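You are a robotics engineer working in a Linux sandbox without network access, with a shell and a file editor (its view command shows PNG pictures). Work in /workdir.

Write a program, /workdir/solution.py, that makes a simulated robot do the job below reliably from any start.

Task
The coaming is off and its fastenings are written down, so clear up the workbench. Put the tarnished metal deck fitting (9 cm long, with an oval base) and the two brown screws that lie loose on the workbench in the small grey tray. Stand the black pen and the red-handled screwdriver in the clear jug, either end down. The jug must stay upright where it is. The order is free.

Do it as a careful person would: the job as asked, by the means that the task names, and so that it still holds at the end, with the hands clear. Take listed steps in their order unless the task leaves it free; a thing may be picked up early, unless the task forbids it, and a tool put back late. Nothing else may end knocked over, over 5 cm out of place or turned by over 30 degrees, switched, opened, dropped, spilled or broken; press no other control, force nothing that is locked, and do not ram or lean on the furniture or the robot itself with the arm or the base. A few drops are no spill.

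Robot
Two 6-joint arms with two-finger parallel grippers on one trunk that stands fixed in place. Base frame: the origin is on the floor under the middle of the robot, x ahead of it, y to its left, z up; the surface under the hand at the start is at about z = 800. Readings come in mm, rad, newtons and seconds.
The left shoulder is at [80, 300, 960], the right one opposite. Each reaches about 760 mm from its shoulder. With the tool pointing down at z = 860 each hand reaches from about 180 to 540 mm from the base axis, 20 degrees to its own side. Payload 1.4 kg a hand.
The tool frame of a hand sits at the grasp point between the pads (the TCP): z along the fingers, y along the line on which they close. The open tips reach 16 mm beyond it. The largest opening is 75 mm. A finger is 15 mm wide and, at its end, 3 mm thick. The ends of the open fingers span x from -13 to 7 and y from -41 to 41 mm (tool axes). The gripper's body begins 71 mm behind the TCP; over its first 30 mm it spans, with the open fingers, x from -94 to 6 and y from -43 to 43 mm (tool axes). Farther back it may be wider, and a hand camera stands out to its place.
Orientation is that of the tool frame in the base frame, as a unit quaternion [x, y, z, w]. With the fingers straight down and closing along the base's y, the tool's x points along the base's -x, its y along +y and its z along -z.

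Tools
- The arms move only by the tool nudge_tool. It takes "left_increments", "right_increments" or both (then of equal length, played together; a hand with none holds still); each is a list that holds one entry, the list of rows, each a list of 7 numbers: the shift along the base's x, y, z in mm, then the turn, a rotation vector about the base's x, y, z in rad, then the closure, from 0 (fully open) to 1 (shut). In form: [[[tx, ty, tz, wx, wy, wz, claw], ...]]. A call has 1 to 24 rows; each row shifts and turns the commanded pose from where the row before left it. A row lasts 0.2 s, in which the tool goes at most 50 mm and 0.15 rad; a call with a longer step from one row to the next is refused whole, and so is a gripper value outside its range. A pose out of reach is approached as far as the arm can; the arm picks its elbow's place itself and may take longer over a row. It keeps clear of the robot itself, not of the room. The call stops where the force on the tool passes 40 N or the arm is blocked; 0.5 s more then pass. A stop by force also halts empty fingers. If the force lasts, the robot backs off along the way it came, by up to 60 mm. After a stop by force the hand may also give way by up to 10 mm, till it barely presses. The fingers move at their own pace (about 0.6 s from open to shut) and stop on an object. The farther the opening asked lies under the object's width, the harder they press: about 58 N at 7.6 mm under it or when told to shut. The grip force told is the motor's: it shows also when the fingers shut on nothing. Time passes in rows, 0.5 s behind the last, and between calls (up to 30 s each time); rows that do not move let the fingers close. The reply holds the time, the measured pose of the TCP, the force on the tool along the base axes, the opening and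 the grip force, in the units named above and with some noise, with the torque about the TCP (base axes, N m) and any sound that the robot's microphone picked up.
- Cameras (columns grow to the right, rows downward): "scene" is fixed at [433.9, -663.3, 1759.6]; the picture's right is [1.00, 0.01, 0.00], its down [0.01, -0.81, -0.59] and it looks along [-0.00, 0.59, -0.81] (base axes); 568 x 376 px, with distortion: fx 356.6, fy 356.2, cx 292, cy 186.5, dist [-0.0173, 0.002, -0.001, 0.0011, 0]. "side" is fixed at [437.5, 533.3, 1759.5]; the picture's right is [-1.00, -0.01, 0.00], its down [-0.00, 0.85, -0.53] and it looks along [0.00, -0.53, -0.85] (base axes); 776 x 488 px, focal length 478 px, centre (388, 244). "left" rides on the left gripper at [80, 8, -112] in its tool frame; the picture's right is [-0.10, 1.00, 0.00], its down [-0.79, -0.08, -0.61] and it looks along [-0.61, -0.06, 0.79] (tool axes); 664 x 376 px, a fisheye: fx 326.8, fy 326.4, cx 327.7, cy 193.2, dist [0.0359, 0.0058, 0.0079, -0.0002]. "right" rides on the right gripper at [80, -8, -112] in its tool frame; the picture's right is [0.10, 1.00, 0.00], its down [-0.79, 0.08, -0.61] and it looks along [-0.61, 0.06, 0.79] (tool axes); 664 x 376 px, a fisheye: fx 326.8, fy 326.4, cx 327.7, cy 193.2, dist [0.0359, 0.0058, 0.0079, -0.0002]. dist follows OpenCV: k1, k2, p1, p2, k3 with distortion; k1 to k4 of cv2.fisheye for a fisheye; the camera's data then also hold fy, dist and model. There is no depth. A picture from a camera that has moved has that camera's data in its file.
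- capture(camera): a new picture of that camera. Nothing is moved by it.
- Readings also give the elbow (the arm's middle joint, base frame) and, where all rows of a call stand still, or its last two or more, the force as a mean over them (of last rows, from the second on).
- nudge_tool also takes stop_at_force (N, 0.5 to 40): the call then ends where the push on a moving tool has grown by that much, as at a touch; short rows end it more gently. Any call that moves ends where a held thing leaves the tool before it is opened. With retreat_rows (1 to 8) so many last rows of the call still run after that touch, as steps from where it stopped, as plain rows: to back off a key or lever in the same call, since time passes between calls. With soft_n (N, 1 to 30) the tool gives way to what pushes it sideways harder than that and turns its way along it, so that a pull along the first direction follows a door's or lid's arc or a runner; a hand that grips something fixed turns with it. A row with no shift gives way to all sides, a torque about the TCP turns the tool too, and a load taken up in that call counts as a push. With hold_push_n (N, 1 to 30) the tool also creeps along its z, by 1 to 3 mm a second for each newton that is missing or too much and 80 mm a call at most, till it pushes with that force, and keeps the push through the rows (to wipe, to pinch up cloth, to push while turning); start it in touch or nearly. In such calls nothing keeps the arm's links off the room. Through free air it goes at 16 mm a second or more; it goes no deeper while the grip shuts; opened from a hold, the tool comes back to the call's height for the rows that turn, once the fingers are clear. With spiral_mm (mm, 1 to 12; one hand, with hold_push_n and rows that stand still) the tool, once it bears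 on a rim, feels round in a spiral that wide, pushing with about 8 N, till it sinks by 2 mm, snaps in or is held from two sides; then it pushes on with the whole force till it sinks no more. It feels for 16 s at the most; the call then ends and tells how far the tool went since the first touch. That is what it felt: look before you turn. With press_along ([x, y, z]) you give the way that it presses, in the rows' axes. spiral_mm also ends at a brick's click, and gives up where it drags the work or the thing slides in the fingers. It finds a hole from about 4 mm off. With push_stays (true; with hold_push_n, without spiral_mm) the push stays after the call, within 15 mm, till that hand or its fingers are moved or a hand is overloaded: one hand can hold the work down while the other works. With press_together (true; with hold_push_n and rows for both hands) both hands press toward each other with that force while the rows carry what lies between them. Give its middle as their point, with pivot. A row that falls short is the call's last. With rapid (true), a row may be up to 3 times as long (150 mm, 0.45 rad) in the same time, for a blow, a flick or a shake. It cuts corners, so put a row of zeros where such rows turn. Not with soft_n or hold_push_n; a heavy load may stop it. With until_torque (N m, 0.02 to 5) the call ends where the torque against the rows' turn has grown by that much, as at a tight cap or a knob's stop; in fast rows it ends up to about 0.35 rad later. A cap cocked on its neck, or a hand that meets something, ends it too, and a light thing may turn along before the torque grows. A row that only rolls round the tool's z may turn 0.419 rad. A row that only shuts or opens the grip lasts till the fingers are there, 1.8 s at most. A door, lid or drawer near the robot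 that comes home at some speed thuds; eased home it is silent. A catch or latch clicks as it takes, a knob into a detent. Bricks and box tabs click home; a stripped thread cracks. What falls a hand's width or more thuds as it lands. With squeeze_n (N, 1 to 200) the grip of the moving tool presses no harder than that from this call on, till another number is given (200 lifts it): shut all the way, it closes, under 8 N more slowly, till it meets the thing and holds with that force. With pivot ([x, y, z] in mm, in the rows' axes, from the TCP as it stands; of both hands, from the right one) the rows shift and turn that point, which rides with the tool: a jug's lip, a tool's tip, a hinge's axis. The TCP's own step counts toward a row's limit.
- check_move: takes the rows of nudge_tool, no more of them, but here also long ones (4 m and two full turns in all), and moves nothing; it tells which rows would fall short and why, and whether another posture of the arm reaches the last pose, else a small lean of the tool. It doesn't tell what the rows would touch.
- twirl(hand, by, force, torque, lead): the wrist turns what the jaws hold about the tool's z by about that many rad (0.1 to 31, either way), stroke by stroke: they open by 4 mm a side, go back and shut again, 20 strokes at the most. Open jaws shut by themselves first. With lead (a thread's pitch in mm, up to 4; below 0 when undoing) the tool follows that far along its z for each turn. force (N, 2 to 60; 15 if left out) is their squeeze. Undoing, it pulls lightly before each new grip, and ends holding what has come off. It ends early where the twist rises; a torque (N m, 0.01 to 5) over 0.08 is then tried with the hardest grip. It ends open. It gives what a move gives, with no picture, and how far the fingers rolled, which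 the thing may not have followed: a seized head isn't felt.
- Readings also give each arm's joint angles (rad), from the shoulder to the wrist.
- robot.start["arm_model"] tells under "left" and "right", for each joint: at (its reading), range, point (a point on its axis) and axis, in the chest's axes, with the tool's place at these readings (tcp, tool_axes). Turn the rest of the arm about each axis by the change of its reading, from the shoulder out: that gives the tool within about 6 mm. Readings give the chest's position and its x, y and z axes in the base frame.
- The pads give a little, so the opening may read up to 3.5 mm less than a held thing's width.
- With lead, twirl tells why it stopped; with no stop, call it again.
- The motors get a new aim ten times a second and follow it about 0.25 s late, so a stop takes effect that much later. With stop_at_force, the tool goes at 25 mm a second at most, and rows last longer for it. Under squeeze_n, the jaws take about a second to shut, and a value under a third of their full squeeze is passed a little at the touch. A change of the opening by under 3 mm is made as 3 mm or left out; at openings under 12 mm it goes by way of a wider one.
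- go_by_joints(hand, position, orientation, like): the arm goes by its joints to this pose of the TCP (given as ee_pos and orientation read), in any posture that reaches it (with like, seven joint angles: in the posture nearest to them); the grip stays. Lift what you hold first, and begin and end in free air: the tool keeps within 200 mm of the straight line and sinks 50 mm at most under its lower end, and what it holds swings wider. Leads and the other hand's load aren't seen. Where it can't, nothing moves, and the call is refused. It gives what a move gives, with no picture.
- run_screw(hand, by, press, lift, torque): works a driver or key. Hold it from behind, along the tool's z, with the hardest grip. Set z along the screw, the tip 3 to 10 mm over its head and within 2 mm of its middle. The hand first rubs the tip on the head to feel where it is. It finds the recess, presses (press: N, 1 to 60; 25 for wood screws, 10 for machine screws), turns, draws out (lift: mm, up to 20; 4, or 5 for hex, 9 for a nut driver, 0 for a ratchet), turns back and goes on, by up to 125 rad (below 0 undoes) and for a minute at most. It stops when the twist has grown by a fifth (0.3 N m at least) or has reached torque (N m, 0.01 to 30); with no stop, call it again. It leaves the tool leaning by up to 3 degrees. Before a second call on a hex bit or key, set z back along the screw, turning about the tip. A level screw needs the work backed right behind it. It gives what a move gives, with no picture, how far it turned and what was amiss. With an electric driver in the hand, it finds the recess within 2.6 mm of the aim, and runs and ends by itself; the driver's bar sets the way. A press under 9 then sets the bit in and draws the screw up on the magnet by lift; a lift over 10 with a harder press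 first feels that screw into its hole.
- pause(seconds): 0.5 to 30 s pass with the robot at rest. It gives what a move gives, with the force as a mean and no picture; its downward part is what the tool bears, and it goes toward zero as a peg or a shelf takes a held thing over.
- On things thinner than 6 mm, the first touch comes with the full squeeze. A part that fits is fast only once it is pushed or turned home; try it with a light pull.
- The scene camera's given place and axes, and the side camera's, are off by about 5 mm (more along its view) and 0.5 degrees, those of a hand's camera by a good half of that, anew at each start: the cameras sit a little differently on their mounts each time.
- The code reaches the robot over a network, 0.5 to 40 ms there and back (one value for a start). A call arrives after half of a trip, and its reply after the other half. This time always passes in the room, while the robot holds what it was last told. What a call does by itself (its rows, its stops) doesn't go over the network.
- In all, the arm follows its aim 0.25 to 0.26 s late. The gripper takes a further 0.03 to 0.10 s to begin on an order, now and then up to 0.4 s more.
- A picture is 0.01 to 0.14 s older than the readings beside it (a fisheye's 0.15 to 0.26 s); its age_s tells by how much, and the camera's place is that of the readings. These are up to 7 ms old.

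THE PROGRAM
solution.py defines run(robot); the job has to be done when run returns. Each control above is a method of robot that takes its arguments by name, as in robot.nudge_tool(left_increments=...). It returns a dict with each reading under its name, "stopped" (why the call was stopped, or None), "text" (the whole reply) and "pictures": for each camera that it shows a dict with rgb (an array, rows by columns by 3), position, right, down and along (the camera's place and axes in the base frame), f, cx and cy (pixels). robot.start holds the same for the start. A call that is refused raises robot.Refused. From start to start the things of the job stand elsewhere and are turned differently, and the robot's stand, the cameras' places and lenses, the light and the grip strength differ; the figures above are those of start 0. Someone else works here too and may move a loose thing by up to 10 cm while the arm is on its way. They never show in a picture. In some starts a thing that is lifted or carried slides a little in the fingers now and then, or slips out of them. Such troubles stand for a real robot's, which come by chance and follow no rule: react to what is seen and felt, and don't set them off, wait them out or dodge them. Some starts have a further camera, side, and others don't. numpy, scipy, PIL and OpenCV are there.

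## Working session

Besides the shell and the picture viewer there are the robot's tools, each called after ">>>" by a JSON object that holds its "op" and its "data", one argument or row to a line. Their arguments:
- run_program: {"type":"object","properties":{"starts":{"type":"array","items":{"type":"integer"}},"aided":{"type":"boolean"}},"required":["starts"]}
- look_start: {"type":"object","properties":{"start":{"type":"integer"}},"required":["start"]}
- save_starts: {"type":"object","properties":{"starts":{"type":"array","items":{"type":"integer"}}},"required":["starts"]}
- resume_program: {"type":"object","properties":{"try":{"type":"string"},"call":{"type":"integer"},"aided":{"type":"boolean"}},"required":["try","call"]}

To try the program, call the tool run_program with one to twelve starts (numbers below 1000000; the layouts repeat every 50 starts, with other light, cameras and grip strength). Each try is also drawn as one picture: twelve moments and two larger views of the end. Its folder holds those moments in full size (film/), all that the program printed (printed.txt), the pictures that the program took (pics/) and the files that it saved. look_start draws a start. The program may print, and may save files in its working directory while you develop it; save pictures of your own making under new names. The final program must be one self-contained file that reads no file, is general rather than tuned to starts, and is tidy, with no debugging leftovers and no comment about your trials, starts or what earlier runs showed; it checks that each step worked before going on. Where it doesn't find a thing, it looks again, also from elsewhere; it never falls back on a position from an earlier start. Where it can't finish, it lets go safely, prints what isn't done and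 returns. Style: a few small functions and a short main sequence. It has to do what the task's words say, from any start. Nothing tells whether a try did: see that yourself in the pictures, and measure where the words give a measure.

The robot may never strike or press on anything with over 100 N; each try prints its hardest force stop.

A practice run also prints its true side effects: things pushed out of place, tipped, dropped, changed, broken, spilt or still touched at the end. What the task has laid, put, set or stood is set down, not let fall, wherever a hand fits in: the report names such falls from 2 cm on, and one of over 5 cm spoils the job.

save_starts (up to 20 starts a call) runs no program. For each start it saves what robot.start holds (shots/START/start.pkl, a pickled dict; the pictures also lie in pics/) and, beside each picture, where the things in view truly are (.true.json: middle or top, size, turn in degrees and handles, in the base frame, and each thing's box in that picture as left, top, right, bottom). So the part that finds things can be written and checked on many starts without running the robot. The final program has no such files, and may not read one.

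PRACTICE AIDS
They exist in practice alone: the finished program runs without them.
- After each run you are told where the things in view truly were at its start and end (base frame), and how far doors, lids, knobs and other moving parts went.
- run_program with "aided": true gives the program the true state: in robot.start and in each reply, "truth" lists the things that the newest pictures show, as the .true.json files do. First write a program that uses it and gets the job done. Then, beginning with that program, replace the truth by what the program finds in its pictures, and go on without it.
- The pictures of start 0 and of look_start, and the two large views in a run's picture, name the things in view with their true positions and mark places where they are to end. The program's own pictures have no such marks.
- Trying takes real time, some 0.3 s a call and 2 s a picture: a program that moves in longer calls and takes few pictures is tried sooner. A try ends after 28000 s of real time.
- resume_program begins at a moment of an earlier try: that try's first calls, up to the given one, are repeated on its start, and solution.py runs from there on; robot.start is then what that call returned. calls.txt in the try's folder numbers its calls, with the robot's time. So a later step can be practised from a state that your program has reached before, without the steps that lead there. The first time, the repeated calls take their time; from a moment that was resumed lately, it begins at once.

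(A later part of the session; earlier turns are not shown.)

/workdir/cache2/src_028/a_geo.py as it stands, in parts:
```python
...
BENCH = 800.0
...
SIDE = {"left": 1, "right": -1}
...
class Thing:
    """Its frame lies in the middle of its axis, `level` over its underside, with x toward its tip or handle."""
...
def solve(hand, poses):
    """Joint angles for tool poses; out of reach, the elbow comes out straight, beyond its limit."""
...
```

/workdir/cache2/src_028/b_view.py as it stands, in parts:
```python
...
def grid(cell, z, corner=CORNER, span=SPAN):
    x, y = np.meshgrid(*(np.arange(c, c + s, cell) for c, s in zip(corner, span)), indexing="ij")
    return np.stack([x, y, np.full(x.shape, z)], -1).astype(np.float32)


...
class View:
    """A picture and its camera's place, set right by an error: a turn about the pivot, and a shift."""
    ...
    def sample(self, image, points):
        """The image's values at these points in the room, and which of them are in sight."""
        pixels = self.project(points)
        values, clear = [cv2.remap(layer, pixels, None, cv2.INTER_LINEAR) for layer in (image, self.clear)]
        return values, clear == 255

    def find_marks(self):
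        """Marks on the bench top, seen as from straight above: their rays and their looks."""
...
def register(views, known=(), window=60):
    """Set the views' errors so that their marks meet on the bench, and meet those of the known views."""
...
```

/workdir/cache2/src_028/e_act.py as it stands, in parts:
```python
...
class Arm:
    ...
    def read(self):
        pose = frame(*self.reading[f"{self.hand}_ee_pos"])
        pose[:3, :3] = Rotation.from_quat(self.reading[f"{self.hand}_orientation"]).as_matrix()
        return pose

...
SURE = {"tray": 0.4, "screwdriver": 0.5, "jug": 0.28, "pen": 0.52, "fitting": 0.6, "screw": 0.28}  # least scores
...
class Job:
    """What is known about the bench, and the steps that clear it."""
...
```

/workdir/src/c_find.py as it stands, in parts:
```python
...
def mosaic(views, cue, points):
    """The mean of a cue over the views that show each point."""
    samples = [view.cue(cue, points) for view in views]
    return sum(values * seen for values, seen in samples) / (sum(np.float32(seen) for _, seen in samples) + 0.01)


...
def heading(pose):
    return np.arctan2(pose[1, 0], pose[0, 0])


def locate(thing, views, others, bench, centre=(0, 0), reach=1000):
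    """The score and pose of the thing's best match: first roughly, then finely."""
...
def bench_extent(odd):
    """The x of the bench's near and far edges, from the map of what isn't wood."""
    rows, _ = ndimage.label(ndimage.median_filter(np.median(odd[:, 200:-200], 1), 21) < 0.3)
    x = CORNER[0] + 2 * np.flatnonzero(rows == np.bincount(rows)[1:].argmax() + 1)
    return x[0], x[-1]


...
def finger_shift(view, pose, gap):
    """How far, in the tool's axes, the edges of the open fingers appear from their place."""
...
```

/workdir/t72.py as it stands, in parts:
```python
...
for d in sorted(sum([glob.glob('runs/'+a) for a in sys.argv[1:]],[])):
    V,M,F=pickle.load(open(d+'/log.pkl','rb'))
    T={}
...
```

>>> {"op": "run_program", "data": {
  "starts": [151,152,165,166,172,173,174,175,177,178],
  "aided": false
}}

```text
start 151: the program ran to its end; ended at 477 s after 253 calls; force stops 0; side effects: none; picture: runs/029_start151/film.png
truly, at the start (base frame, mm): red screwdriver middle [337.0, -255.0, 813.0], turned -131.0 degrees; measuring jug middle [495.0, -100.0, 872.0], turned 0.0 degrees; black pen middle [487.0, -263.0, 806.0], turned -102.0 degrees; old bronze screw middle [414.0, 60.0, 805.0], turned -54.0 degrees; screw tray middle [517.0, 156.0, 816.0], turned 180.0 degrees; old bronze screw middle [330.0, 92.0, 805.0], turned -47.0 degrees; fairlead middle [529.0, -3.0, 820.0], turned 176.0 degrees; wooden wedge middle [520.0, 290.0, 809.0], turned -180.0 degrees; wooden wedge middle [520.0, 336.0, 809.0], turned -180.0 degrees; wooden wedge middle [520.0, 382.0, 809.0], turned -180.0 degrees; spare pack release button middle [423.0, -440.0, 825.0], slid to -0.0 (shut 0.0, open 4.0); battery pack middle [480.0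, -440.0, 822.0], turned 180.0 degrees; aft toe rail middle [638.0, 243.0, 819.0], turned 90.0 degrees; forward toe rail middle [638.0, -402.0, 819.0], turned 90.0 degrees; battery charger middle [510.0, -585.0, 824.0], turned 90.0 degrees; sanding block middle [705.0, 260.0, 815.0], turned 92.0 degrees
truly, at the end (base frame, mm): red screwdriver middle [491.0, -78.0, 868.0], turned -112.0 degrees; measuring jug middle [495.0, -100.0, 872.0], turned 0.0 degrees; black pen middle [508.0, -107.0, 867.0], turned -9.0 degrees; old bronze screw middle [547.0, 173.0, 809.0], turned -97.0 degrees; screw tray middle [516.0, 156.0, 816.0], turned 179.0 degrees; old bronze screw middle [555.0, 176.0, 808.0], turned -92.0 degrees; fairlead middle [511.0, 149.0, 828.0], turned 169.0 degrees; spare pack release button middle [423.0, -440.0, 825.0], slid to -0.0 (shut 0.0, open 4.0); battery pack middle [480.0, -440.0, 822.0], turned 180.0 degrees; wooden wedge middle [520.0, 382.0, 809.0], turned -180.0 degrees; wooden wedge middle [520.0, 336.0, 809.0], turned -180.0 degrees; battery charger middle [510.0, -585.0, 824.0], turned 90.0 degrees; wooden wedge middle [520.0, 290.0, 809.0], turned -180.0 degrees; battery charger plug middle [495.0, -748.0, 875.0], turned -180.0 degrees; battery charger cord middle [508.0, -707.0, 811.0]; forward toe rail middle [638.0, -402.0, 819.0], turned 90.0 degrees
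truly, parts that move: spare pack release button slides from 0 (shut) to 4 (open) mm: -0 at the start, -0 to -0 on the way, -0 at the end
the pen isn't in the fingers

start 152: the program ran to its end; ended at 539 s after 283 calls; force stops 0; side effects: none; picture: runs/029_start152/film.png
truly, at the start (base frame, mm): red screwdriver middle [363.0, -170.0, 813.0], turned 112.0 degrees; measuring jug middle [526.0, -149.0, 872.0], turned 170.0 degrees; black pen middle [382.0, -294.0, 806.0], turned -159.0 degrees; old bronze screw middle [486.0, -55.0, 805.0], turned 2.0 degrees; screw tray middle [363.0, 163.0, 816.0], turned 53.0 degrees; old bronze screw middle [383.0, 29.0, 805.0], turned -97.0 degrees; fairlead middle [617.0, 30.0, 820.0], turned 94.0 degrees; spare pack release button middle [473.0, -440.0, 825.0], slid to -0.0 (shut 0.0, open 4.0); wooden wedge middle [570.0, 290.0, 809.0], turned -180.0 degrees; wooden wedge middle [570.0, 336.0, 809.0], turned -180.0 degrees; wooden wedge middle [570.0, 382.0, 809.0], turned -180.0 degrees; battery pack middle [530.0, -440.0, 822.0], turned 180.0 degrees; aft toe rail middle [688.0, 243.0, 819.0], turned 90.0 degrees; forward toe rail middle [688.0, -402.0, 819.0], turned 90.0 degrees; battery charger middle [560.0, -585.0, 824.0], turned 90.0 degrees; sanding block middle [755.0, 260.0, 815.0], turned 92.0 degrees
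truly, at the end (base frame, mm): red screwdriver middle [541.0, -149.0, 852.0], turned 169.0 degrees; measuring jug middle [526.0, -149.0, 872.0], turned 171.0 degrees; black pen middle [554.0, -125.0, 867.0], turned 58.0 degrees; old bronze screw middle [380.0, 200.0, 807.0], turned 51.0 degrees; screw tray middle [366.0, 162.0, 816.0], turned 53.0 degrees; old bronze screw middle [374.0, 208.0, 808.0], turned -131.0 degrees; fairlead middle [369.0, 171.0, 824.0], turned -144.0 degrees; spare pack release button middle [473.0, -440.0, 825.0], slid to -0.0 (shut 0.0, open 4.0); battery pack middle [530.0, -440.0, 822.0], turned 180.0 degrees; wooden wedge middle [570.0, 382.0, 809.0], turned -180.0 degrees; wooden wedge middle [570.0, 336.0, 809.0], turned -180.0 degrees; battery charger middle [560.0, -585.0, 824.0], turned 90.0 degrees; wooden wedge middle [570.0, 290.0, 809.0], turned -180.0 degrees; battery charger plug middle [545.0, -748.0, 875.0], turned -180.0 degrees; battery charger cord middle [558.0, -707.0, 811.0]; forward toe rail middle [688.0, -402.0, 819.0], turned 90.0 degrees
truly, parts that move: spare pack release button slides from 0 (shut) to 4 (open) mm: -0 at the start, -0 to -0 on the way, -0 at the end

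start 165: the program ran to its end; ended at 418 s after 217 calls; force stops 0; side effects: none; picture: runs/029_start165/film.png
truly, at the start (base frame, mm): red screwdriver middle [403.0, -255.0, 813.0], turned 10.0 degrees; measuring jug middle [549.0, -64.0, 872.0], turned -5.0 degrees; black pen middle [569.0, -308.0, 806.0], turned 91.0 degrees; old bronze screw middle [366.0, -8.0, 805.0], turned -114.0 degrees; screw tray middle [462.0, 162.0, 816.0], turned 132.0 degrees; old bronze screw middle [277.0, 151.0, 805.0], turned -104.0 degrees; fairlead middle [601.0, 167.0, 820.0], turned 100.0 degrees; spare pack release button middle [473.0, -440.0, 825.0], slid to -0.0 (shut 0.0, open 4.0); wooden wedge middle [570.0, 290.0, 809.0], turned -180.0 degrees; wooden wedge middle [570.0, 336.0, 809.0], turned -180.0 degrees; wooden wedge middle [570.0, 382.0, 809.0], turned -180.0 degrees; battery pack middle [530.0, -440.0, 822.0], turned 180.0 degrees; aft toe rail middle [688.0, 243.0, 819.0], turned 90.0 degrees; forward toe rail middle [688.0, -402.0, 819.0], turned 90.0 degrees; battery charger middle [560.0, -585.0, 824.0], turned 90.0 degrees; sanding block middle [755.0, 260.0, 815.0], turned 92.0 degrees
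truly, at the end (base frame, mm): red screwdriver middle [558.0, -67.0, 868.0], turned -180.0 degrees; measuring jug middle [549.0, -64.0, 872.0], turned -5.0 degrees; black pen middle [540.0, -36.0, 867.0], turned 70.0 degrees; old bronze screw middle [432.0, 181.0, 808.0], turned -44.0 degrees; screw tray middle [462.0, 162.0, 816.0], turned 132.0 degrees; old bronze screw middle [421.0, 174.0, 808.0], turned -48.0 degrees; fairlead middle [473.0, 152.0, 824.0], turned 95.0 degrees; spare pack release button middle [473.0, -440.0, 825.0], slid to -0.0 (shut 0.0, open 4.0); battery pack middle [530.0, -440.0, 822.0], turned 180.0 degrees; wooden wedge middle [570.0, 382.0, 809.0], turned -180.0 degrees; wooden wedge middle [570.0, 336.0, 809.0], turned -180.0 degrees; battery charger middle [560.0, -585.0, 824.0], turned 90.0 degrees; wooden wedge middle [570.0, 290.0, 809.0], turned -180.0 degrees; battery charger plug middle [545.0, -748.0, 875.0], turned -180.0 degrees; battery charger cord middle [558.0, -707.0, 811.0]; forward toe rail middle [688.0, -402.0, 819.0], turned 90.0 degrees
truly, parts that move: spare pack release button slides from 0 (shut) to 4 (open) mm: -0 at the start, -0 to -0 on the way, -0 at the end

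start 166: the program ran to its end; ended at 400 s after 215 calls; force stops 0; side effects: none; picture: runs/029_start166/film.png
truly, at the start (base frame, mm): red screwdriver middle [372.0, -141.0, 813.0], turned 160.0 degrees; measuring jug middle [595.0, -100.0, 872.0], turned 0.0 degrees; black pen middle [621.0, -257.0, 806.0], turned -137.0 degrees; old bronze screw middle [415.0, 7.0, 805.0], turned -67.0 degrees; screw tray middle [445.0, 238.0, 816.0], turned -95.0 degrees; old bronze screw middle [300.0, 162.0, 805.0], turned -42.0 degrees; fairlead middle [556.0, 150.0, 820.0], turned -73.0 degrees; spare pack release button middle [523.0, -440.0, 825.0], slid to -0.0 (shut 0.0, open 4.0); wooden wedge middle [620.0, 290.0, 809.0], turned -180.0 degrees; wooden wedge middle [620.0, 336.0, 809.0], turned -180.0 degrees; wooden wedge middle [620.0, 382.0, 809.0], turned -180.0 degrees; battery pack middle [580.0, -440.0, 822.0], turned 180.0 degrees; aft toe rail middle [738.0, 243.0, 819.0], turned 90.0 degrees; battery charger middle [610.0, -585.0, 824.0], turned 90.0 degrees; forward toe rail middle [738.0, -402.0, 819.0], turned 90.0 degrees; sanding block middle [805.0, 260.0, 815.0], turned 92.0 degrees
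truly, at the end (base frame, mm): red screwdriver middle [593.0, -78.0, 868.0], turned -117.0 degrees; measuring jug middle [595.0, -100.0, 872.0], turned 0.0 degrees; black pen middle [606.0, -112.0, 868.0], turned -32.0 degrees; old bronze screw middle [434.0, 277.0, 810.0], turned -2.0 degrees; screw tray middle [448.0, 238.0, 816.0], turned -95.0 degrees; old bronze screw middle [448.0, 274.0, 808.0], turned -88.0 degrees; fairlead middle [444.0, 222.0, 824.0], turned 48.0 degrees; spare pack release button middle [523.0, -440.0, 825.0], slid to -0.0 (shut 0.0, open 4.0); battery pack middle [580.0, -440.0, 822.0], turned 180.0 degrees; wooden wedge middle [620.0, 382.0, 809.0], turned -180.0 degrees; wooden wedge middle [620.0, 336.0, 809.0], turned -180.0 degrees; battery charger middle [610.0, -585.0, 824.0], turned 90.0 degrees; wooden wedge middle [620.0, 290.0, 809.0], turned -180.0 degrees; battery charger plug middle [595.0, -748.0, 875.0], turned -180.0 degrees
truly, parts that move: spare pack release button slides from 0 (shut) to 4 (open) mm: -0 at the start, -0 to -0 on the way, -0 at the end

start 172: the program ran to its end; ended at 369 s after 195 calls; force stops 0; side effects: none; picture: runs/029_start172/film.png
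truly, at the start (base frame, mm): red screwdriver middle [284.0, -157.0, 813.0], turned 162.0 degrees; measuring jug middle [545.0, -50.0, 872.0], turned 0.0 degrees; black pen middle [393.0, -381.0, 806.0], turned -153.0 degrees; old bronze screw middle [398.0, -25.0, 805.0], turned 146.0 degrees; screw tray middle [496.0, 244.0, 816.0], turned 7.0 degrees; old bronze screw middle [316.0, 50.0, 805.0], turned 28.0 degrees; fairlead middle [577.0, 112.0, 820.0], turned 118.0 degrees; spare pack release button middle [473.0, -390.0, 825.0], slid to -0.0 (shut 0.0, open 4.0); battery pack middle [530.0, -390.0, 822.0], turned 180.0 degrees; wooden wedge middle [570.0, 340.0, 809.0], turned -180.0 degrees; wooden wedge middle [570.0, 386.0, 809.0], turned -180.0 degrees; wooden wedge middle [570.0, 432.0, 809.0], turned -180.0 degrees; battery charger middle [560.0, -535.0, 824.0], turned 90.0 degrees; aft toe rail middle [688.0, 293.0, 819.0], turned 90.0 degrees; forward toe rail middle [688.0, -352.0, 819.0], turned 90.0 degrees; sanding block middle [755.0, 310.0, 815.0], turned 92.0 degrees
truly, at the end (base frame, mm): red screwdriver middle [541.0, -27.0, 868.0], turned -112.0 degrees; measuring jug middle [545.0, -50.0, 872.0], turned 0.0 degrees; black pen middle [561.0, -59.0, 867.0], turned -25.0 degrees; old bronze screw middle [530.0, 256.0, 808.0], turned -174.0 degrees; screw tray middle [495.0, 237.0, 816.0], turned 6.0 degrees; old bronze screw middle [538.0, 252.0, 817.0], turned -115.0 degrees; fairlead middle [495.0, 235.0, 829.0], turned -179.0 degrees; spare pack release button middle [473.0, -390.0, 825.0], slid to -0.0 (shut 0.0, open 4.0); battery pack middle [530.0, -390.0, 822.0], turned 180.0 degrees; wooden wedge middle [570.0, 432.0,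 809.0], turned -180.0 degrees; wooden wedge middle [570.0, 386.0, 809.0], turned -180.0 degrees; battery charger middle [560.0, -535.0, 824.0], turned 90.0 degrees; wooden wedge middle [570.0, 340.0, 809.0], turned -180.0 degrees; battery charger plug middle [545.0, -698.0, 875.0], turned -180.0 degrees; battery charger cord middle [558.0, -657.0, 811.0]; forward toe rail middle [688.0, -352.0, 819.0], turned 90.0 degrees
truly, parts that move: spare pack release button slides from 0 (shut) to 4 (open) mm: -0 at the start, -0 to -0 on the way, -0 at the end

start 173: the program ran to its end; ended at 408 s after 214 calls; force stops 0; side effects: none; picture: runs/029_start173/film.png
truly, at the start (base frame, mm): red screwdriver middle [357.0, -254.0, 813.0], turned 108.0 degrees; measuring jug middle [595.0, -100.0, 872.0], turned 0.0 degrees; black pen middle [635.0, -308.0, 806.0], turned 18.0 degrees; old bronze screw middle [474.0, 26.0, 805.0], turned -21.0 degrees; screw tray middle [633.0, 200.0, 816.0], turned 7.0 degrees; old bronze screw middle [323.0, 75.0, 805.0], turned 84.0 degrees; fairlead middle [611.0, 18.0, 820.0], turned -32.0 degrees; spare pack release button middle [523.0, -440.0, 825.0], slid to -0.0 (shut 0.0, open 4.0); wooden wedge middle [620.0, 290.0, 809.0], turned -180.0 degrees; wooden wedge middle [620.0, 336.0, 809.0], turned -180.0 degrees; wooden wedge middle [620.0, 382.0, 809.0], turned -180.0 degrees; battery pack middle [580.0, -440.0, 822.0], turned 180.0 degrees; aft toe rail middle [738.0, 243.0, 819.0], turned 90.0 degrees; battery charger middle [610.0, -585.0, 824.0], turned 90.0 degrees; forward toe rail middle [738.0, -402.0, 819.0], turned 90.0 degrees; sanding block middle [805.0, 260.0, 815.0], turned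 92.0 degrees
truly, at the end (base frame, mm): red screwdriver middle [595.0, -81.0, 868.0], turned -125.0 degrees; measuring jug middle [595.0, -100.0, 872.0], turned 0.0 degrees; black pen middle [610.0, -109.0, 868.0], turned -26.0 degrees; old bronze screw middle [665.0, 227.0, 807.0], turned -12.0 degrees; screw tray middle [634.0, 201.0, 816.0], turned 6.0 degrees; old bronze screw middle [678.0, 199.0, 809.0], turned -162.0 degrees; fairlead middle [624.0, 195.0, 828.0], turned 18.0 degrees; battery pack middle [580.0, -440.0, 822.0], turned 180.0 degrees; wooden wedge middle [620.0, 382.0, 809.0], turned -180.0 degrees; wooden wedge middle [620.0, 336.0, 809.0], turned -180.0 degrees; battery charger middle [610.0, -585.0, 824.0], turned 90.0 degrees; wooden wedge middle [620.0, 290.0, 809.0], turned -180.0 degrees
truly, parts that move: spare pack release button slides from 0 (shut) to 4 (open) mm: -0 at the start, -0 to -0 on the way, -0 at the end

start 174: the program ran to its end; ended at 406 s after 213 calls; force stops 0; side effects: none; picture: runs/029_start174/film.png
truly, at the start (base frame, mm): red screwdriver middle [402.0, -326.0, 813.0], turned -100.0 degrees; measuring jug middle [558.0, -60.0, 872.0], turned -166.0 degrees; black pen middle [611.0, -208.0, 806.0], turned -42.0 degrees; old bronze screw middle [432.0, 121.0, 805.0], turned 171.0 degrees; screw tray middle [483.0, 290.0, 816.0], turned 10.0 degrees; old bronze screw middle [365.0, 106.0, 805.0], turned 44.0 degrees; fairlead middle [671.0, 120.0, 820.0], turned -63.0 degrees; spare pack release button middle [573.0, -390.0, 825.0], slid to -0.0 (shut 0.0, open 4.0); battery pack middle [630.0, -390.0, 822.0], turned 180.0 degrees; wooden wedge middle [670.0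, 340.0, 809.0], turned -180.0 degrees; wooden wedge middle [670.0, 386.0, 809.0], turned -180.0 degrees; wooden wedge middle [670.0, 432.0, 809.0], turned -180.0 degrees; battery charger middle [660.0, -535.0, 824.0], turned 90.0 degrees; aft toe rail middle [788.0, 293.0, 819.0], turned 90.0 degrees; forward toe rail middle [788.0, -352.0, 819.0], turned 90.0 degrees; battery charger cord middle [658.0, -657.0, 811.0]
truly, at the end (base frame, mm): red screwdriver middle [598.0, -58.0, 868.0], turned -179.0 degrees; measuring jug middle [558.0, -59.0, 872.0], turned -166.0 degrees; black pen middle [587.0, -31.0, 867.0], turned 51.0 degrees; old bronze screw middle [524.0, 314.0, 810.0], turned 124.0 degrees; screw tray middle [482.0, 290.0, 816.0], turned 10.0 degrees; fairlead middle [484.0, 297.0, 829.0], turned -10.0 degrees; spare pack release button middle [573.0, -390.0, 825.0], slid to -0.0 (shut 0.0, open 4.0); battery pack middle [630.0, -390.0, 822.0], turned 180.0 degrees; wooden wedge middle [670.0, 432.0, 809.0], turned -180.0 degrees; wooden wedge middle [670.0, 386.0, 809.0], turned -180.0 degrees; wooden wedge middle [670.0, 340.0, 809.0], turned -180.0 degrees; battery charger middle [660.0, -535.0, 824.0], turned 90.0 degrees
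truly, parts that move: spare pack release button slides from 0 (shut) to 4 (open) mm: -0 at the start, -0 to -0 on the way, -0 at the end

start 175: the program ran to its end; ended at 406 s after 222 calls; force stops 0; side effects: none; picture: runs/029_start175/film.png
truly, at the start (base frame, mm): red screwdriver middle [431.0, -181.0, 813.0], turned -74.0 degrees; measuring jug middle [495.0, 0.0, 872.0], turned 0.0 degrees; black pen middle [354.0, -293.0, 806.0], turned -105.0 degrees; old bronze screw middle [390.0, 84.0, 805.0], turned 5.0 degrees; screw tray middle [407.0, 245.0, 816.0], turned 79.0 degrees; old bronze screw middle [301.0, 161.0, 805.0], turned -23.0 degrees; fairlead middle [523.0, 187.0, 820.0], turned -67.0 degrees; spare pack release button middle [423.0, -340.0, 825.0], slid to -0.0 (shut 0.0, open 4.0); battery pack middle [480.0, -340.0, 822.0], turned 180.0 degrees; wooden wedge middle [520.0, 390.0, 809.0], turned -180.0 degrees; wooden wedge middle [520.0, 436.0, 809.0], turned -180.0 degrees; wooden wedge middle [520.0, 482.0, 809.0], turned -180.0 degrees; battery charger middle [510.0, -485.0, 824.0], turned 90.0 degrees; forward toe rail middle [638.0, -302.0, 819.0], turned 90.0 degrees; aft toe rail middle [638.0, 343.0, 819.0], turned 90.0 degrees; sanding block middle [705.0, 360.0, 815.0], turned 92.0 degrees
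truly, at the end (base frame, mm): red screwdriver middle [431.0, -181.0, 813.0], turned -74.0 degrees; measuring jug middle [506.0, -14.0, 872.0], turned -1.0 degrees; black pen middle [354.0, -293.0, 806.0], turned -105.0 degrees; old bronze screw middle [363.0, 277.0, 803.0], turned -98.0 degrees; screw tray middle [427.0, 241.0, 816.0], turned 76.0 degrees; old bronze screw middle [358.0, 287.0, 807.0], turned -61.0 degrees; fairlead middle [523.0, 187.0, 820.0], turned -67.0 degrees; spare pack release button middle [423.0, -340.0, 825.0], slid to -0.0 (shut 0.0, open 4.0); battery pack middle [480.0, -340.0, 822.0], turned 180.0 degrees; battery charger middle [510.0, -485.0, 824.0], turned 90.0 degrees; wooden wedge middle [520.0, 436.0, 809.0], turned -180.0 degrees; wooden wedge middle [520.0, 482.0, 809.0], turned -180.0 degrees; wooden wedge middle [520.0, 390.0, 809.0], turned -180.0 degrees; battery charger plug middle [495.0, -648.0, 875.0], turned -180.0 degrees; battery charger cord middle [508.0, -607.0, 811.0]; green extension plug middle [557.0, -702.0, 875.0], turned 90.0 degrees
truly, parts that move: spare pack release button slides from 0 (shut) to 4 (open) mm: -0 at the start, -0 to -0 on the way, -0 at the end
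not done: the fitting isn't known to be in the tray
not done: the pen isn't known to be in the jug
not done: the screwdriver isn't known to be in the jug

start 177: the program ran to its end; ended at 408 s after 214 calls; force stops 0; side effects: none; picture: runs/029_start177/film.png
truly, at the start (base frame, mm): red screwdriver middle [437.0, -143.0, 813.0], turned -89.0 degrees; measuring jug middle [545.0, 0.0, 872.0], turned 0.0 degrees; black pen middle [565.0, -97.0, 806.0], turned -9.0 degrees; old bronze screw middle [353.0, 215.0, 805.0], turned 78.0 degrees; screw tray middle [536.0, 269.0, 816.0], turned -17.0 degrees; old bronze screw middle [255.0, 343.0, 805.0], turned -49.0 degrees; fairlead middle [464.0, 131.0, 820.0], turned 127.0 degrees; spare pack release button middle [473.0, -340.0, 825.0], slid to -0.0 (shut 0.0, open 4.0); battery pack middle [530.0, -340.0, 822.0], turned 180.0 degrees; wooden wedge middle [570.0, 390.0, 809.0], turned -180.0 degrees; wooden wedge middle [570.0, 436.0, 809.0], turned -180.0 degrees; wooden wedge middle [570.0, 482.0, 809.0], turned -180.0 degrees; battery charger middle [560.0, -485.0, 824.0], turned 90.0 degrees; forward toe rail middle [688.0, -302.0, 819.0], turned 90.0 degrees; aft toe rail middle [688.0, 343.0, 819.0], turned 90.0 degrees; battery charger cord middle [558.0, -607.0, 811.0]
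truly, at the end (base frame, mm): red screwdriver middle [554.0, -3.0, 868.0], turned -180.0 degrees; measuring jug middle [545.0, 0.0, 872.0], turned 0.0 degrees; black pen middle [541.0, 25.0, 866.0], turned 69.0 degrees; old bronze screw middle [500.0, 271.0, 807.0], turned -18.0 degrees; screw tray middle [537.0, 273.0, 816.0], turned -17.0 degrees; old bronze screw middle [510.0, 270.0, 813.0], turned 66.0 degrees; fairlead middle [557.0, 267.0, 824.0], turned 118.0 degrees; spare pack release button middle [473.0, -340.0, 825.0], slid to -0.0 (shut 0.0, open 4.0); battery pack middle [530.0, -340.0, 822.0], turned 180.0 degrees; wooden wedge middle [570.0, 436.0, 809.0], turned -180.0 degrees; wooden wedge middle [570.0, 482.0, 809.0], turned -180.0 degrees; wooden wedge middle [570.0, 390.0, 809.0], turned -180.0 degrees; battery charger middle [560.0, -485.0, 824.0], turned 90.0 degrees; battery charger plug middle [545.0, -648.0, 875.0], turned -180.0 degrees; battery charger cord middle [558.0, -607.0, 811.0]; green extension plug middle [607.0, -702.0, 875.0], turned 90.0 degrees
truly, parts that move: spare pack release button slides from 0 (shut) to 4 (open) mm: -0 at the start, -0 to -0 on the way, -0 at the end

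start 178: the program ran to its end; ended at 411 s after 218 calls; force stops 0; side effects: none; picture: runs/029_start178/film.png
truly, at the start (base frame, mm): red screwdriver middle [402.0, -368.0, 813.0], turned -134.0 degrees; measuring jug middle [441.0, -103.0, 872.0], turned 150.0 degrees; black pen middle [635.0, -136.0, 806.0], turned 79.0 degrees; old bronze screw middle [430.0, 79.0, 805.0], turned -30.0 degrees; screw tray middle [467.0, 192.0, 816.0], turned 18.0 degrees; old bronze screw middle [327.0, 292.0, 805.0], turned 17.0 degrees; fairlead middle [652.0, 210.0, 820.0], turned 150.0 degrees; spare pack release button middle [523.0, -390.0, 825.0], slid to -0.0 (shut 0.0, open 4.0); battery pack middle [580.0, -390.0, 822.0], turned 180.0 degrees; wooden wedge middle [620.0, 340.0, 809.0], turned -180.0 degrees; wooden wedge middle [620.0, 386.0, 809.0], turned -180.0 degrees; wooden wedge middle [620.0, 432.0, 809.0], turned -180.0 degrees; battery charger middle [610.0, -535.0, 824.0], turned 90.0 degrees; aft toe rail middle [738.0, 293.0, 819.0], turned 90.0 degrees; forward toe rail middle [738.0, -352.0, 819.0], turned 90.0 degrees; sanding block middle [805.0, 310.0, 815.0], turned 92.0 degrees
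truly, at the end (base frame, mm): red screwdriver middle [478.0, -114.0, 867.0], turned 166.0 degrees; measuring jug middle [442.0, -103.0, 872.0], turned 150.0 degrees; black pen middle [460.0, -84.0, 867.0], turned 75.0 degrees; old bronze screw middle [487.0, 215.0, 808.0], turned -70.0 degrees; screw tray middle [461.0, 184.0, 816.0], turned 19.0 degrees; old bronze screw middle [507.0, 222.0, 808.0], turned -66.0 degrees; fairlead middle [463.0, 181.0, 824.0], turned 179.0 degrees; spare pack release button middle [523.0, -390.0, 825.0], slid to -0.0 (shut 0.0, open 4.0); battery pack middle [580.0, -390.0, 822.0], turned 180.0 degrees; wooden wedge middle [620.0, 432.0, 809.0], turned -180.0 degrees; wooden wedge middle [620.0, 386.0, 809.0], turned -180.0 degrees; battery charger middle [610.0, -535.0, 824.0], turned 90.0 degrees; wooden wedge middle [620.0, 340.0, 809.0], turned -180.0 degrees; battery charger plug middle [595.0, -698.0, 875.0], turned -180.0 degrees; battery charger cord middle [608.0, -657.0, 811.0]
truly, parts that move: spare pack release button slides from 0 (shut) to 4 (open) mm: -0 at the start, -0 to -0 on the way, -0 at the end
```

View /workdir/runs/029_start175/film.png

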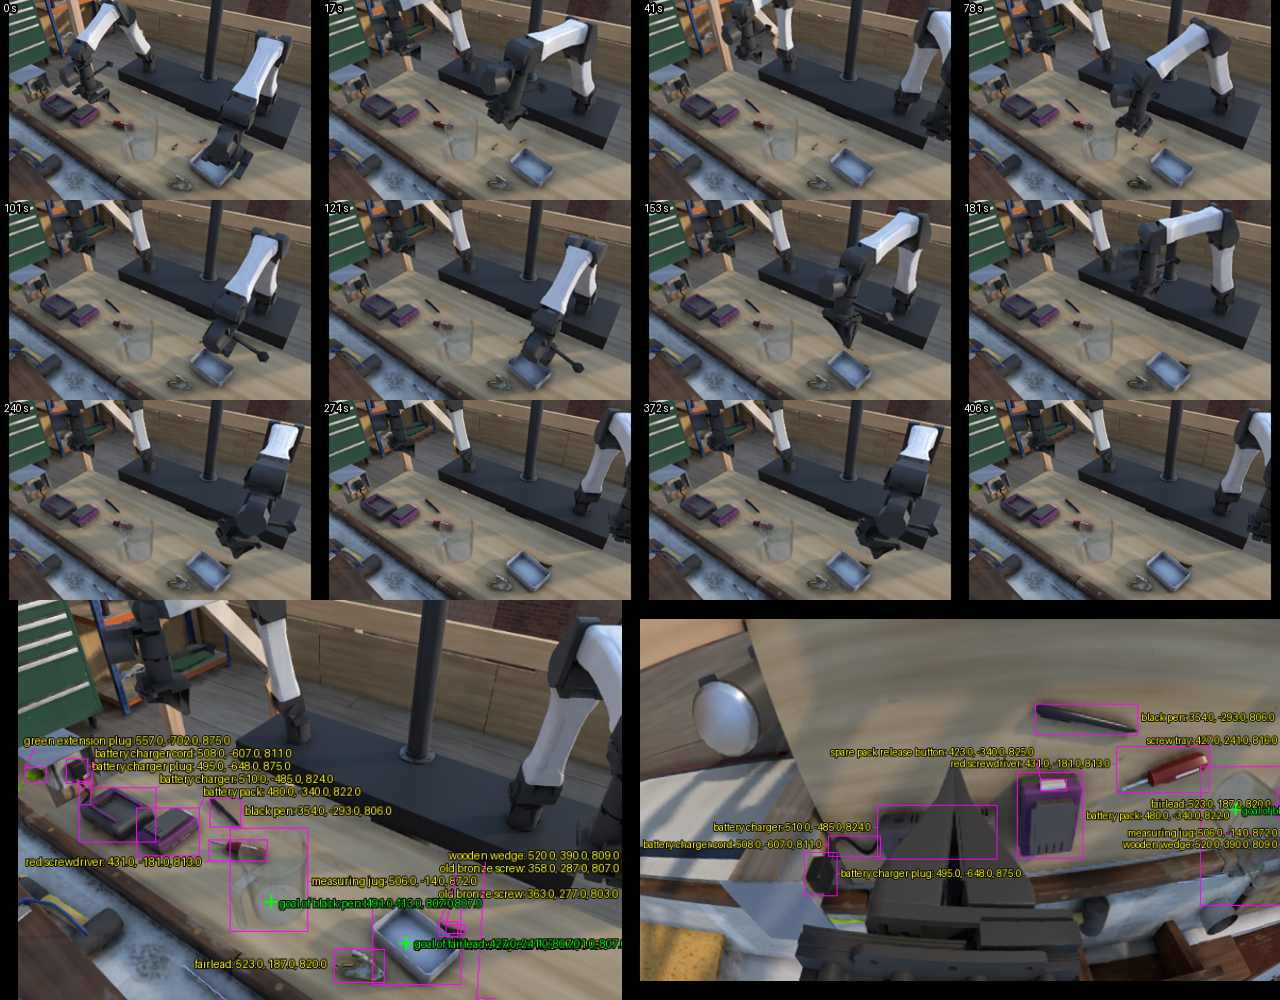

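```bash
cd /workdir; cat runs/029_start175/printed.txt; ls runs/029_start175/pics | grep png | tr '\n' ' '; cat runs/029_start175/pics/000_left.json
```

```text
not done: the fitting isn't known to be in the tray
not done: the pen isn't known to be in the jug
not done: the screwdriver isn't known to be in the jug
000_left.png 000_right.png 000_scene.png 000_side.png 009_left.png 013_left.png 016_left.png 020_left.png 023_left.png 027_right.png 031_right.png 034_right.png 038_right.png 041_right.png 042_scene.png 043_side.png 047_left.png 063_left.png 073_left.png 088_left.png 104_left.png 119_left.png 122_left.png 126_left.png 129_left.png 132_left.png 136_right.png 139_right.png 142_right.png 146_right.png 149_right.png 150_scene.png 151_side.png 155_left.png 158_left.png 161_left.png 164_left.png 168_left.png 171_right.png 174_right.png 177_right.png 181_right.png 184_right.png 185_scene.png 186_side.png 190_left.png 193_left.png 196_left.png 199_left.png 202_left.png 206_right.png 209_right.png 212_right.png 215_right.png 218_right.png 219_scene.png 220_side.png 224_left.png 227_left.png 230_left.png 233_left.png 236_left.png 239_right.png 243_right.png 246_right.png 249_right.png 252_right.png 253_scene.png 254_side.png {"position": [317.3, 307.3, 997.7], "right": [0.1055, 0.9944, 0.0066], "down": [0.7855, -0.0875, 0.6127], "along": [0.6098, -0.0594, -0.7903], "f": 326.8, "cx": 327.7, "cy": 193.2, "fy": 326.4, "dist": [0.0359, 0.0058, 0.0079, -0.0002], "model": "fisheye", "age_s": 0.225}
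```

```bash
cd /workdir && export OMP_NUM_THREADS=1 OPENBLAS_NUM_THREADS=1 && cat > replay.py <<'E'
# rebuild the views of an unaided run from its saved pictures
import sys,glob,json,os
from PIL import Image
SRC=os.environ.get('SRC','src')
exec(''.join(open(SRC+'/'+f).read() for f in ('a_geo.py','b_view.py','c_find.py','d_plan.py','e_act.py')))
cv2.setNumThreads(1)
MOUNT={'left':([80,8,-112],[[-0.10,1.00,0.00],[-0.79,-0.08,-0.61],[-0.61,-0.06,0.79]]),'right':([80,-8,-112],[[0.10,1.00,0.00],[-0.79,0.08,-0.61],[-0.61,0.06,0.79]])}
def pic(p):
    j=p[:-4]+'.json'
    d=json.load(open(j));d['rgb']=np.array(Image.open(p).convert('RGB'));return d
def toolpose(d,hand):
    p,A=MOUNT[hand];u,_,vt=np.linalg.svd(np.array([d[k] for k in('right','down','along')]).T@np.array(A));R=u@vt
    T=np.eye(4);T[:3,:3]=R;T[:3,3]=d['position']-R@p;return T
def load(run):
    ps=sorted(glob.glob(f'runs/{run}/pics/*.png'));mount={};out=[]
    for p in ps:
        n,cam=os.path.basename(p)[:-4].split('_');d=pic(p)
        if cam in SIDE:
            T=toolpose(d,cam)
            if n=='000': mount[cam]=finger_shift(View(d,cam,solve(cam,T)),T,37.45);continue
            d['position']=d['position']-T[:3,:3]@mount[cam];out.append((d,cam,solve(cam,T),0))
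        elif n!='000': out.append((d,))
    return out,mount
def first(args):
    n=10+sum(len(a)==1 for a in args[10:12]);views=[View(*a) for a in args[:n]]
    register(views,[],160)
    for v in views: v.find_marks()
    register(views,[])
    return views
def ortho(v,cell=3):
    c,s=v.sample(v.picture['rgb'],grid(cell,BENCH));return (c*s[...,None])[::-1,::-1]
if __name__=='__main__':
    args,mount=load(sys.argv[1]);print(mount)
    views=first(args)
    for v in views: print(v.hand,np.degrees(v.error[:3]).round(1),v.error[3:].round(1),len(v.rays),np.exp(v.wood).round())
    odd=mosaic(views,'odd',grid(2,BENCH+5));print(bench_extent(odd))
    o=[ortho(v) for v in views];o+=[0*o[0]]*(12-len(o))
    Image.fromarray(np.vstack([np.hstack(o[i:i+3]) for i in range(0,12,3)])).save('cache2/ortho.png')
    Image.fromarray(np.uint8(255*odd[::-1,::-1].clip(0,1))).save('cache2/odd.png')
    job=Job.__new__(Job);tray,jug=Thing("tray",130,90,0),Thing("jug",120,120,0)
    th=[tray,Thing("screwdriver",133,26,13,jug),jug,Thing("pen",132,12,5.5,jug),Thing("fitting",86,35,3,tray),Thing("screw",37,10,4,tray),Thing("screw",37,10,4,tray)]
    near,far=bench_extent(odd);found=[]
    for t in th:
        s,p=locate(t,views,found,[(near,-600),(far,600)]);t.pose=p;print(t.kind,round(s,2),p[:2,3].round(),round(np.degrees(heading(p))))
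        if s>SURE[t.kind]: found.append(t)
E
python3 replay.py 029_start175
```

```text
{'left': array([ 1.50789333, -1.36601342, -2.82395052]), 'right': array([-0.05891594, -1.11025726,  1.84959908])}
left [-0.3 -0.8 -0.8] [0.2 0.1 0.4] 991 [121. 116. 105.]
left [-0.  -0.4 -0.9] [-0.7 -0.4  0.1] 1206 [118. 112. 101.]
left [-0.2 -0.5 -1. ] [-0.1 -1.7 -0.6] 957 [122. 116. 103.]
left [-0.2 -0.8 -1. ] [ 0.1 -0.7  0.2] 825 [124. 119. 106.]
left [-0.3 -0.8 -1. ] [0.5 0.6 0.6] 671 [130. 125. 114.]
right [ 1.2  3.5 -2.8] [-4.1  0.6 -2.7] 649 [114. 109.  99.]
right [ 0.5  3.1 -2.8] [-2.6 -3.6 -3.4] 975 [126. 121. 110.]
right [-1.   2.6 -2.9] [-1.2 -6.  -0. ] 568 [120. 115. 102.]
right [ 0.6  2.5 -3. ] [-1.6  1.2  0.7] 695 [132. 127. 114.]
right [ 1.7  1.8 -2.9] [ 0.5  6.7 -0.4] 554 [113. 109.  99.]
None [-0.5 -0.1  0.4] [ 2.5 -1.2  1.6] 1318 [146. 138. 123.]
None [-0.1  0.  -0.1] [-0.5  0.1  0.1] 1343 [140. 142. 130.]
(np.float64(184.0), np.float64(420.0))
tray 0.6 [371. 248.] 89
screwdriver 0.29 [ 414. -156.] -83
jug 0.26 [258. 126.] -11
pen 1.43 [ 352. -292.] 74
fitting 0.54 [ 329. -303.] 74
screw 0.7 [391.  83.] 6
screw 0.67 [304. 159.] 158
```

View /workdir/cache2/ortho.png

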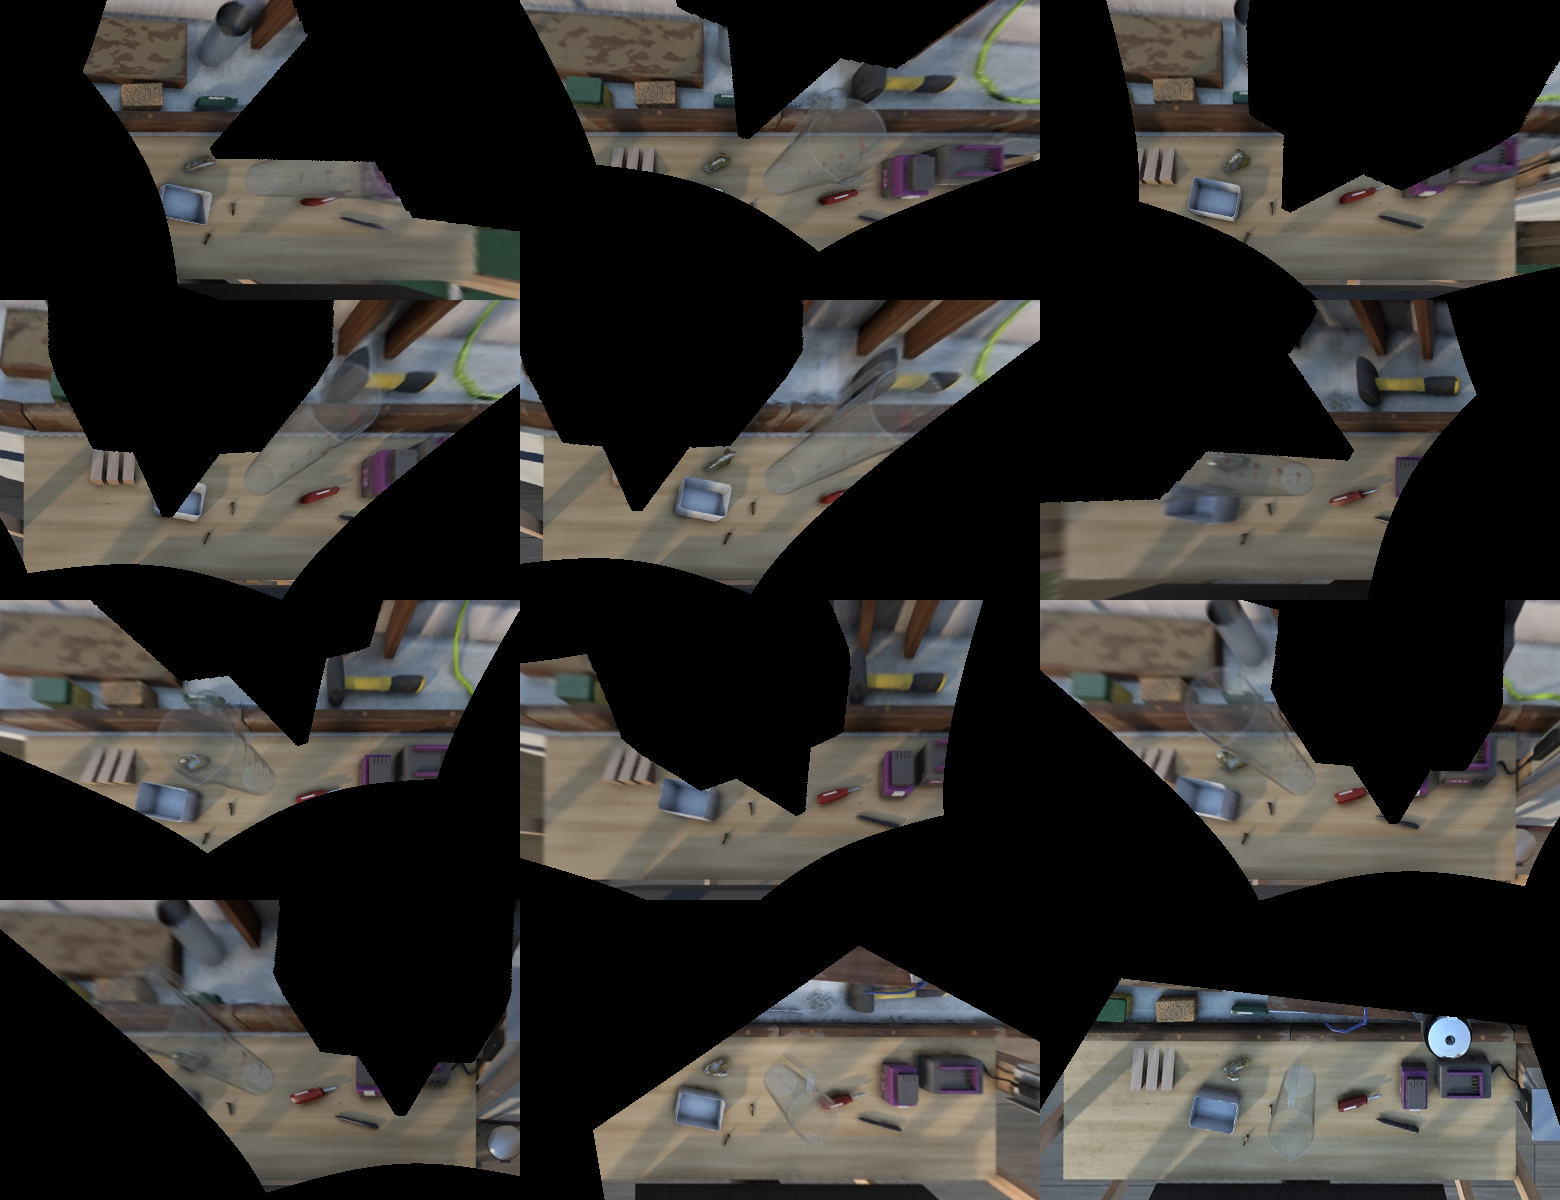

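View /workdir/cache2/odd.png

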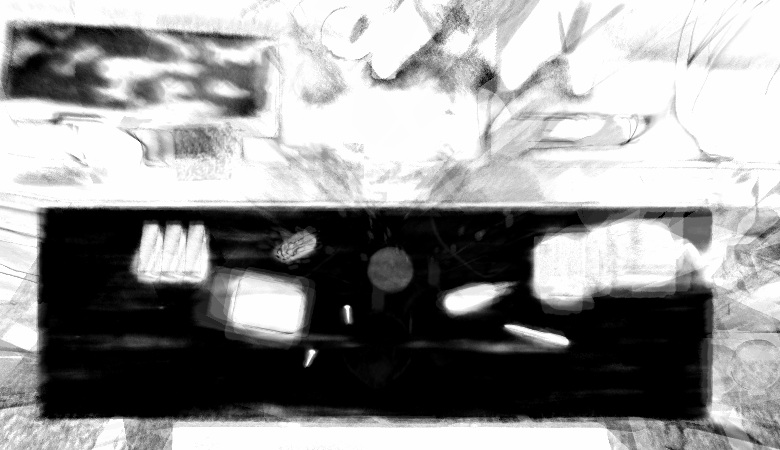

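```bash
cd /workdir && export OMP_NUM_THREADS=1 OPENBLAS_NUM_THREADS=1 && ls runs | cut -d_ -f1 | uniq -c | tr '\n' ';'; df -h /workdir | tail -1; free -g | head -2; cat > t74.py <<'E'
# collect the 'odd' maps of all stored surveys (first and last)
import pickle
exec(open('replay.py').read().split("if __name__")[0])
out={}
for d in sorted(glob.glob('runs/02[12346789]_*')):
    run=d[5:]
    try:
        if os.path.exists(d+'/log.pkl'):
            V,M,F=pickle.load(open(d+'/log.pkl','rb'))
            sets=[];[sets.append(f[1]) for f in F if len(f[1])>5 and f[1] not in sets]
            for k,s in enumerate(sets):
                views=[View(*V[i]) for i in s];out[run,k]=np.float16(mosaic(views,'odd',grid(2,BENCH+5)))
        else:
            views=first(load(run)[0]);out[run,0]=np.float16(mosaic(views,'odd',grid(2,BENCH+5)))
    except Exception as e: print(run,repr(e))
pickle.dump(out,open('cache2/odds.pkl','wb'));print(len(out))
E
time python3 t74.py
```

```text
      1 003;      2 004;      1 005;      1 006;     12 007;      1 008;      2 009;      1 010;      8 011;      6 012;      6 013;      1 014;      6 015;      1 016;      1 017;      1 018;      1 019;      1 020;      6 021;      8 022;     10 023;     12 024;      1 025;     10 026;     10 027;     12 028;     10 029;/dev/vda        252G  7.3G   74G   9% /
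               total        used        free      shared  buff/cache   available
Mem:               3           0           3           0           0           3
Still running in the background as job /tmp/bash_jobs.1000/5c42c0aafb05 (pid 14175).
```

```bash
cd /workdir; J=/tmp/bash_jobs.1000/5c42c0aafb05; cat $J/rc 2>/dev/null; tail -5 $J/stdout; tail -5 $J/stderr; ps aux | grep t74 | head -3; ls -la cache2/odds.pkl 2>&1
```

```text
      1 003;      2 004;      1 005;      1 006;     12 007;      1 008;      2 009;      1 010;      8 011;      6 012;      6 013;      1 014;      6 015;      1 016;      1 017;      1 018;      1 019;      1 020;      6 021;      8 022;     10 023;     12 024;      1 025;     10 026;     10 027;     12 028;     10 029;/dev/vda        252G  7.3G   74G   9% /
               total        used        free      shared  buff/cache   available
Mem:               3           0           3           0           0           3
agent    14317  0.0  0.0   4320  2660 ?        S    08:04   0:00 grep t74
ls: cannot access 'cache2/odds.pkl': No such file or directory
```

```bash
cd /workdir && export OMP_NUM_THREADS=1 OPENBLAS_NUM_THREADS=1; J=/tmp/bash_jobs.1000/5c42c0aafb05; tail -5 $J/stdout | cut -c1-200; cat > t75.py <<'E'
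import pickle,numpy as np
from scipy import ndimage
from PIL import Image
O=pickle.load(open('cache2/odds.pkl','rb'))
def ext(odd,q,m=200,thr=0.3):
    rows,_=ndimage.label(ndimage.median_filter(np.quantile(odd[:,m:-m],q,1),21)<thr)
    x=120+2*np.flatnonzero(rows==np.bincount(rows)[1:].argmax()+1);return x[0],x[-1]
for q,m in ((.5,200),(.35,200),(.25,200),(.15,200),(.1,200),(.25,140),(.15,140)):
    E=np.array([ext(np.float32(o),q,m) for o in O.values()])
    far=(E[:,1]-604+25)%50-25;w=E[:,1]-E[:,0]
    print(q,m,'far res',np.percentile(far,[0,5,50,95,100]),'depth',np.percentile(w,[0,5,50,95,100]))
# share of each row that is wood, inside and outside of the bench
ins,outs,nears=[],[],[]
for k,o in O.items():
    o=np.float32(o);n,f=ext(o,.2);share=ndimage.median_filter((o[:,200:-200]<0.3).mean(1),21);x=120+2*np.arange(len(share))
    ins.append(share[(x>n+14)&(x<f-14)].min());outs.append(share[(x>f+10)&(x<f+60)].min());nears.append(share[x<n-10].max())
print('least wood share on the bench',np.sort(ins)[:12].round(2))
print('wood share at the most telling row behind it',np.sort(outs)[-12:].round(2))
print('most wood share before it',np.sort(nears)[-12:].round(2))
E
python3 t75.py
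```

```text
      1 003;      2 004;      1 005;      1 006;     12 007;      1 008;      2 009;      1 010;      8 011;      6 012;      6 013;      1 014;      6 015;      1 016;      1 017;      1 018;      1 
               total        used        free      shared  buff/cache   available
Mem:               3           0           3           0           0           3
142
0.5 200 far res [-12.  -8.  -4.  -2.  20.] depth [236.  414.1 420.  424.  426. ]
0.35 200 far res [-10.   -8.   -4.   -0.1   0. ] depth [412. 416. 422. 426. 430.]
0.25 200 far res [-10.  -8.  -4.   0.   0.] depth [412. 418. 424. 428. 478.]
0.15 200 far res [-10.   -7.9  -4.    0.    0. ] depth [416. 418. 426. 432. 478.]
0.1 200 far res [-8. -6. -4.  0.  2.] depth [416.  418.1 426.  437.9 480. ]
0.25 140 far res [-10.  -8.  -4.   0.   0.] depth [414. 418. 422. 428. 432.]
0.15 140 far res [-8. -6. -4.  0.  0.] depth [416. 418. 424. 432. 478.]
least wood share on the bench [0.22 0.26 0.46 0.48 0.48 0.51 0.51 0.52 0.52 0.52 0.52 0.52]
wood share at the most telling row behind it [0. 0. 0. 0. 0. 0. 0. 0. 0. 0. 0. 0.]
most wood share before it [0.23 0.23 0.24 0.25 0.25 0.26 0.27 0.29 0.29 0.33 0.33 0.39]
```

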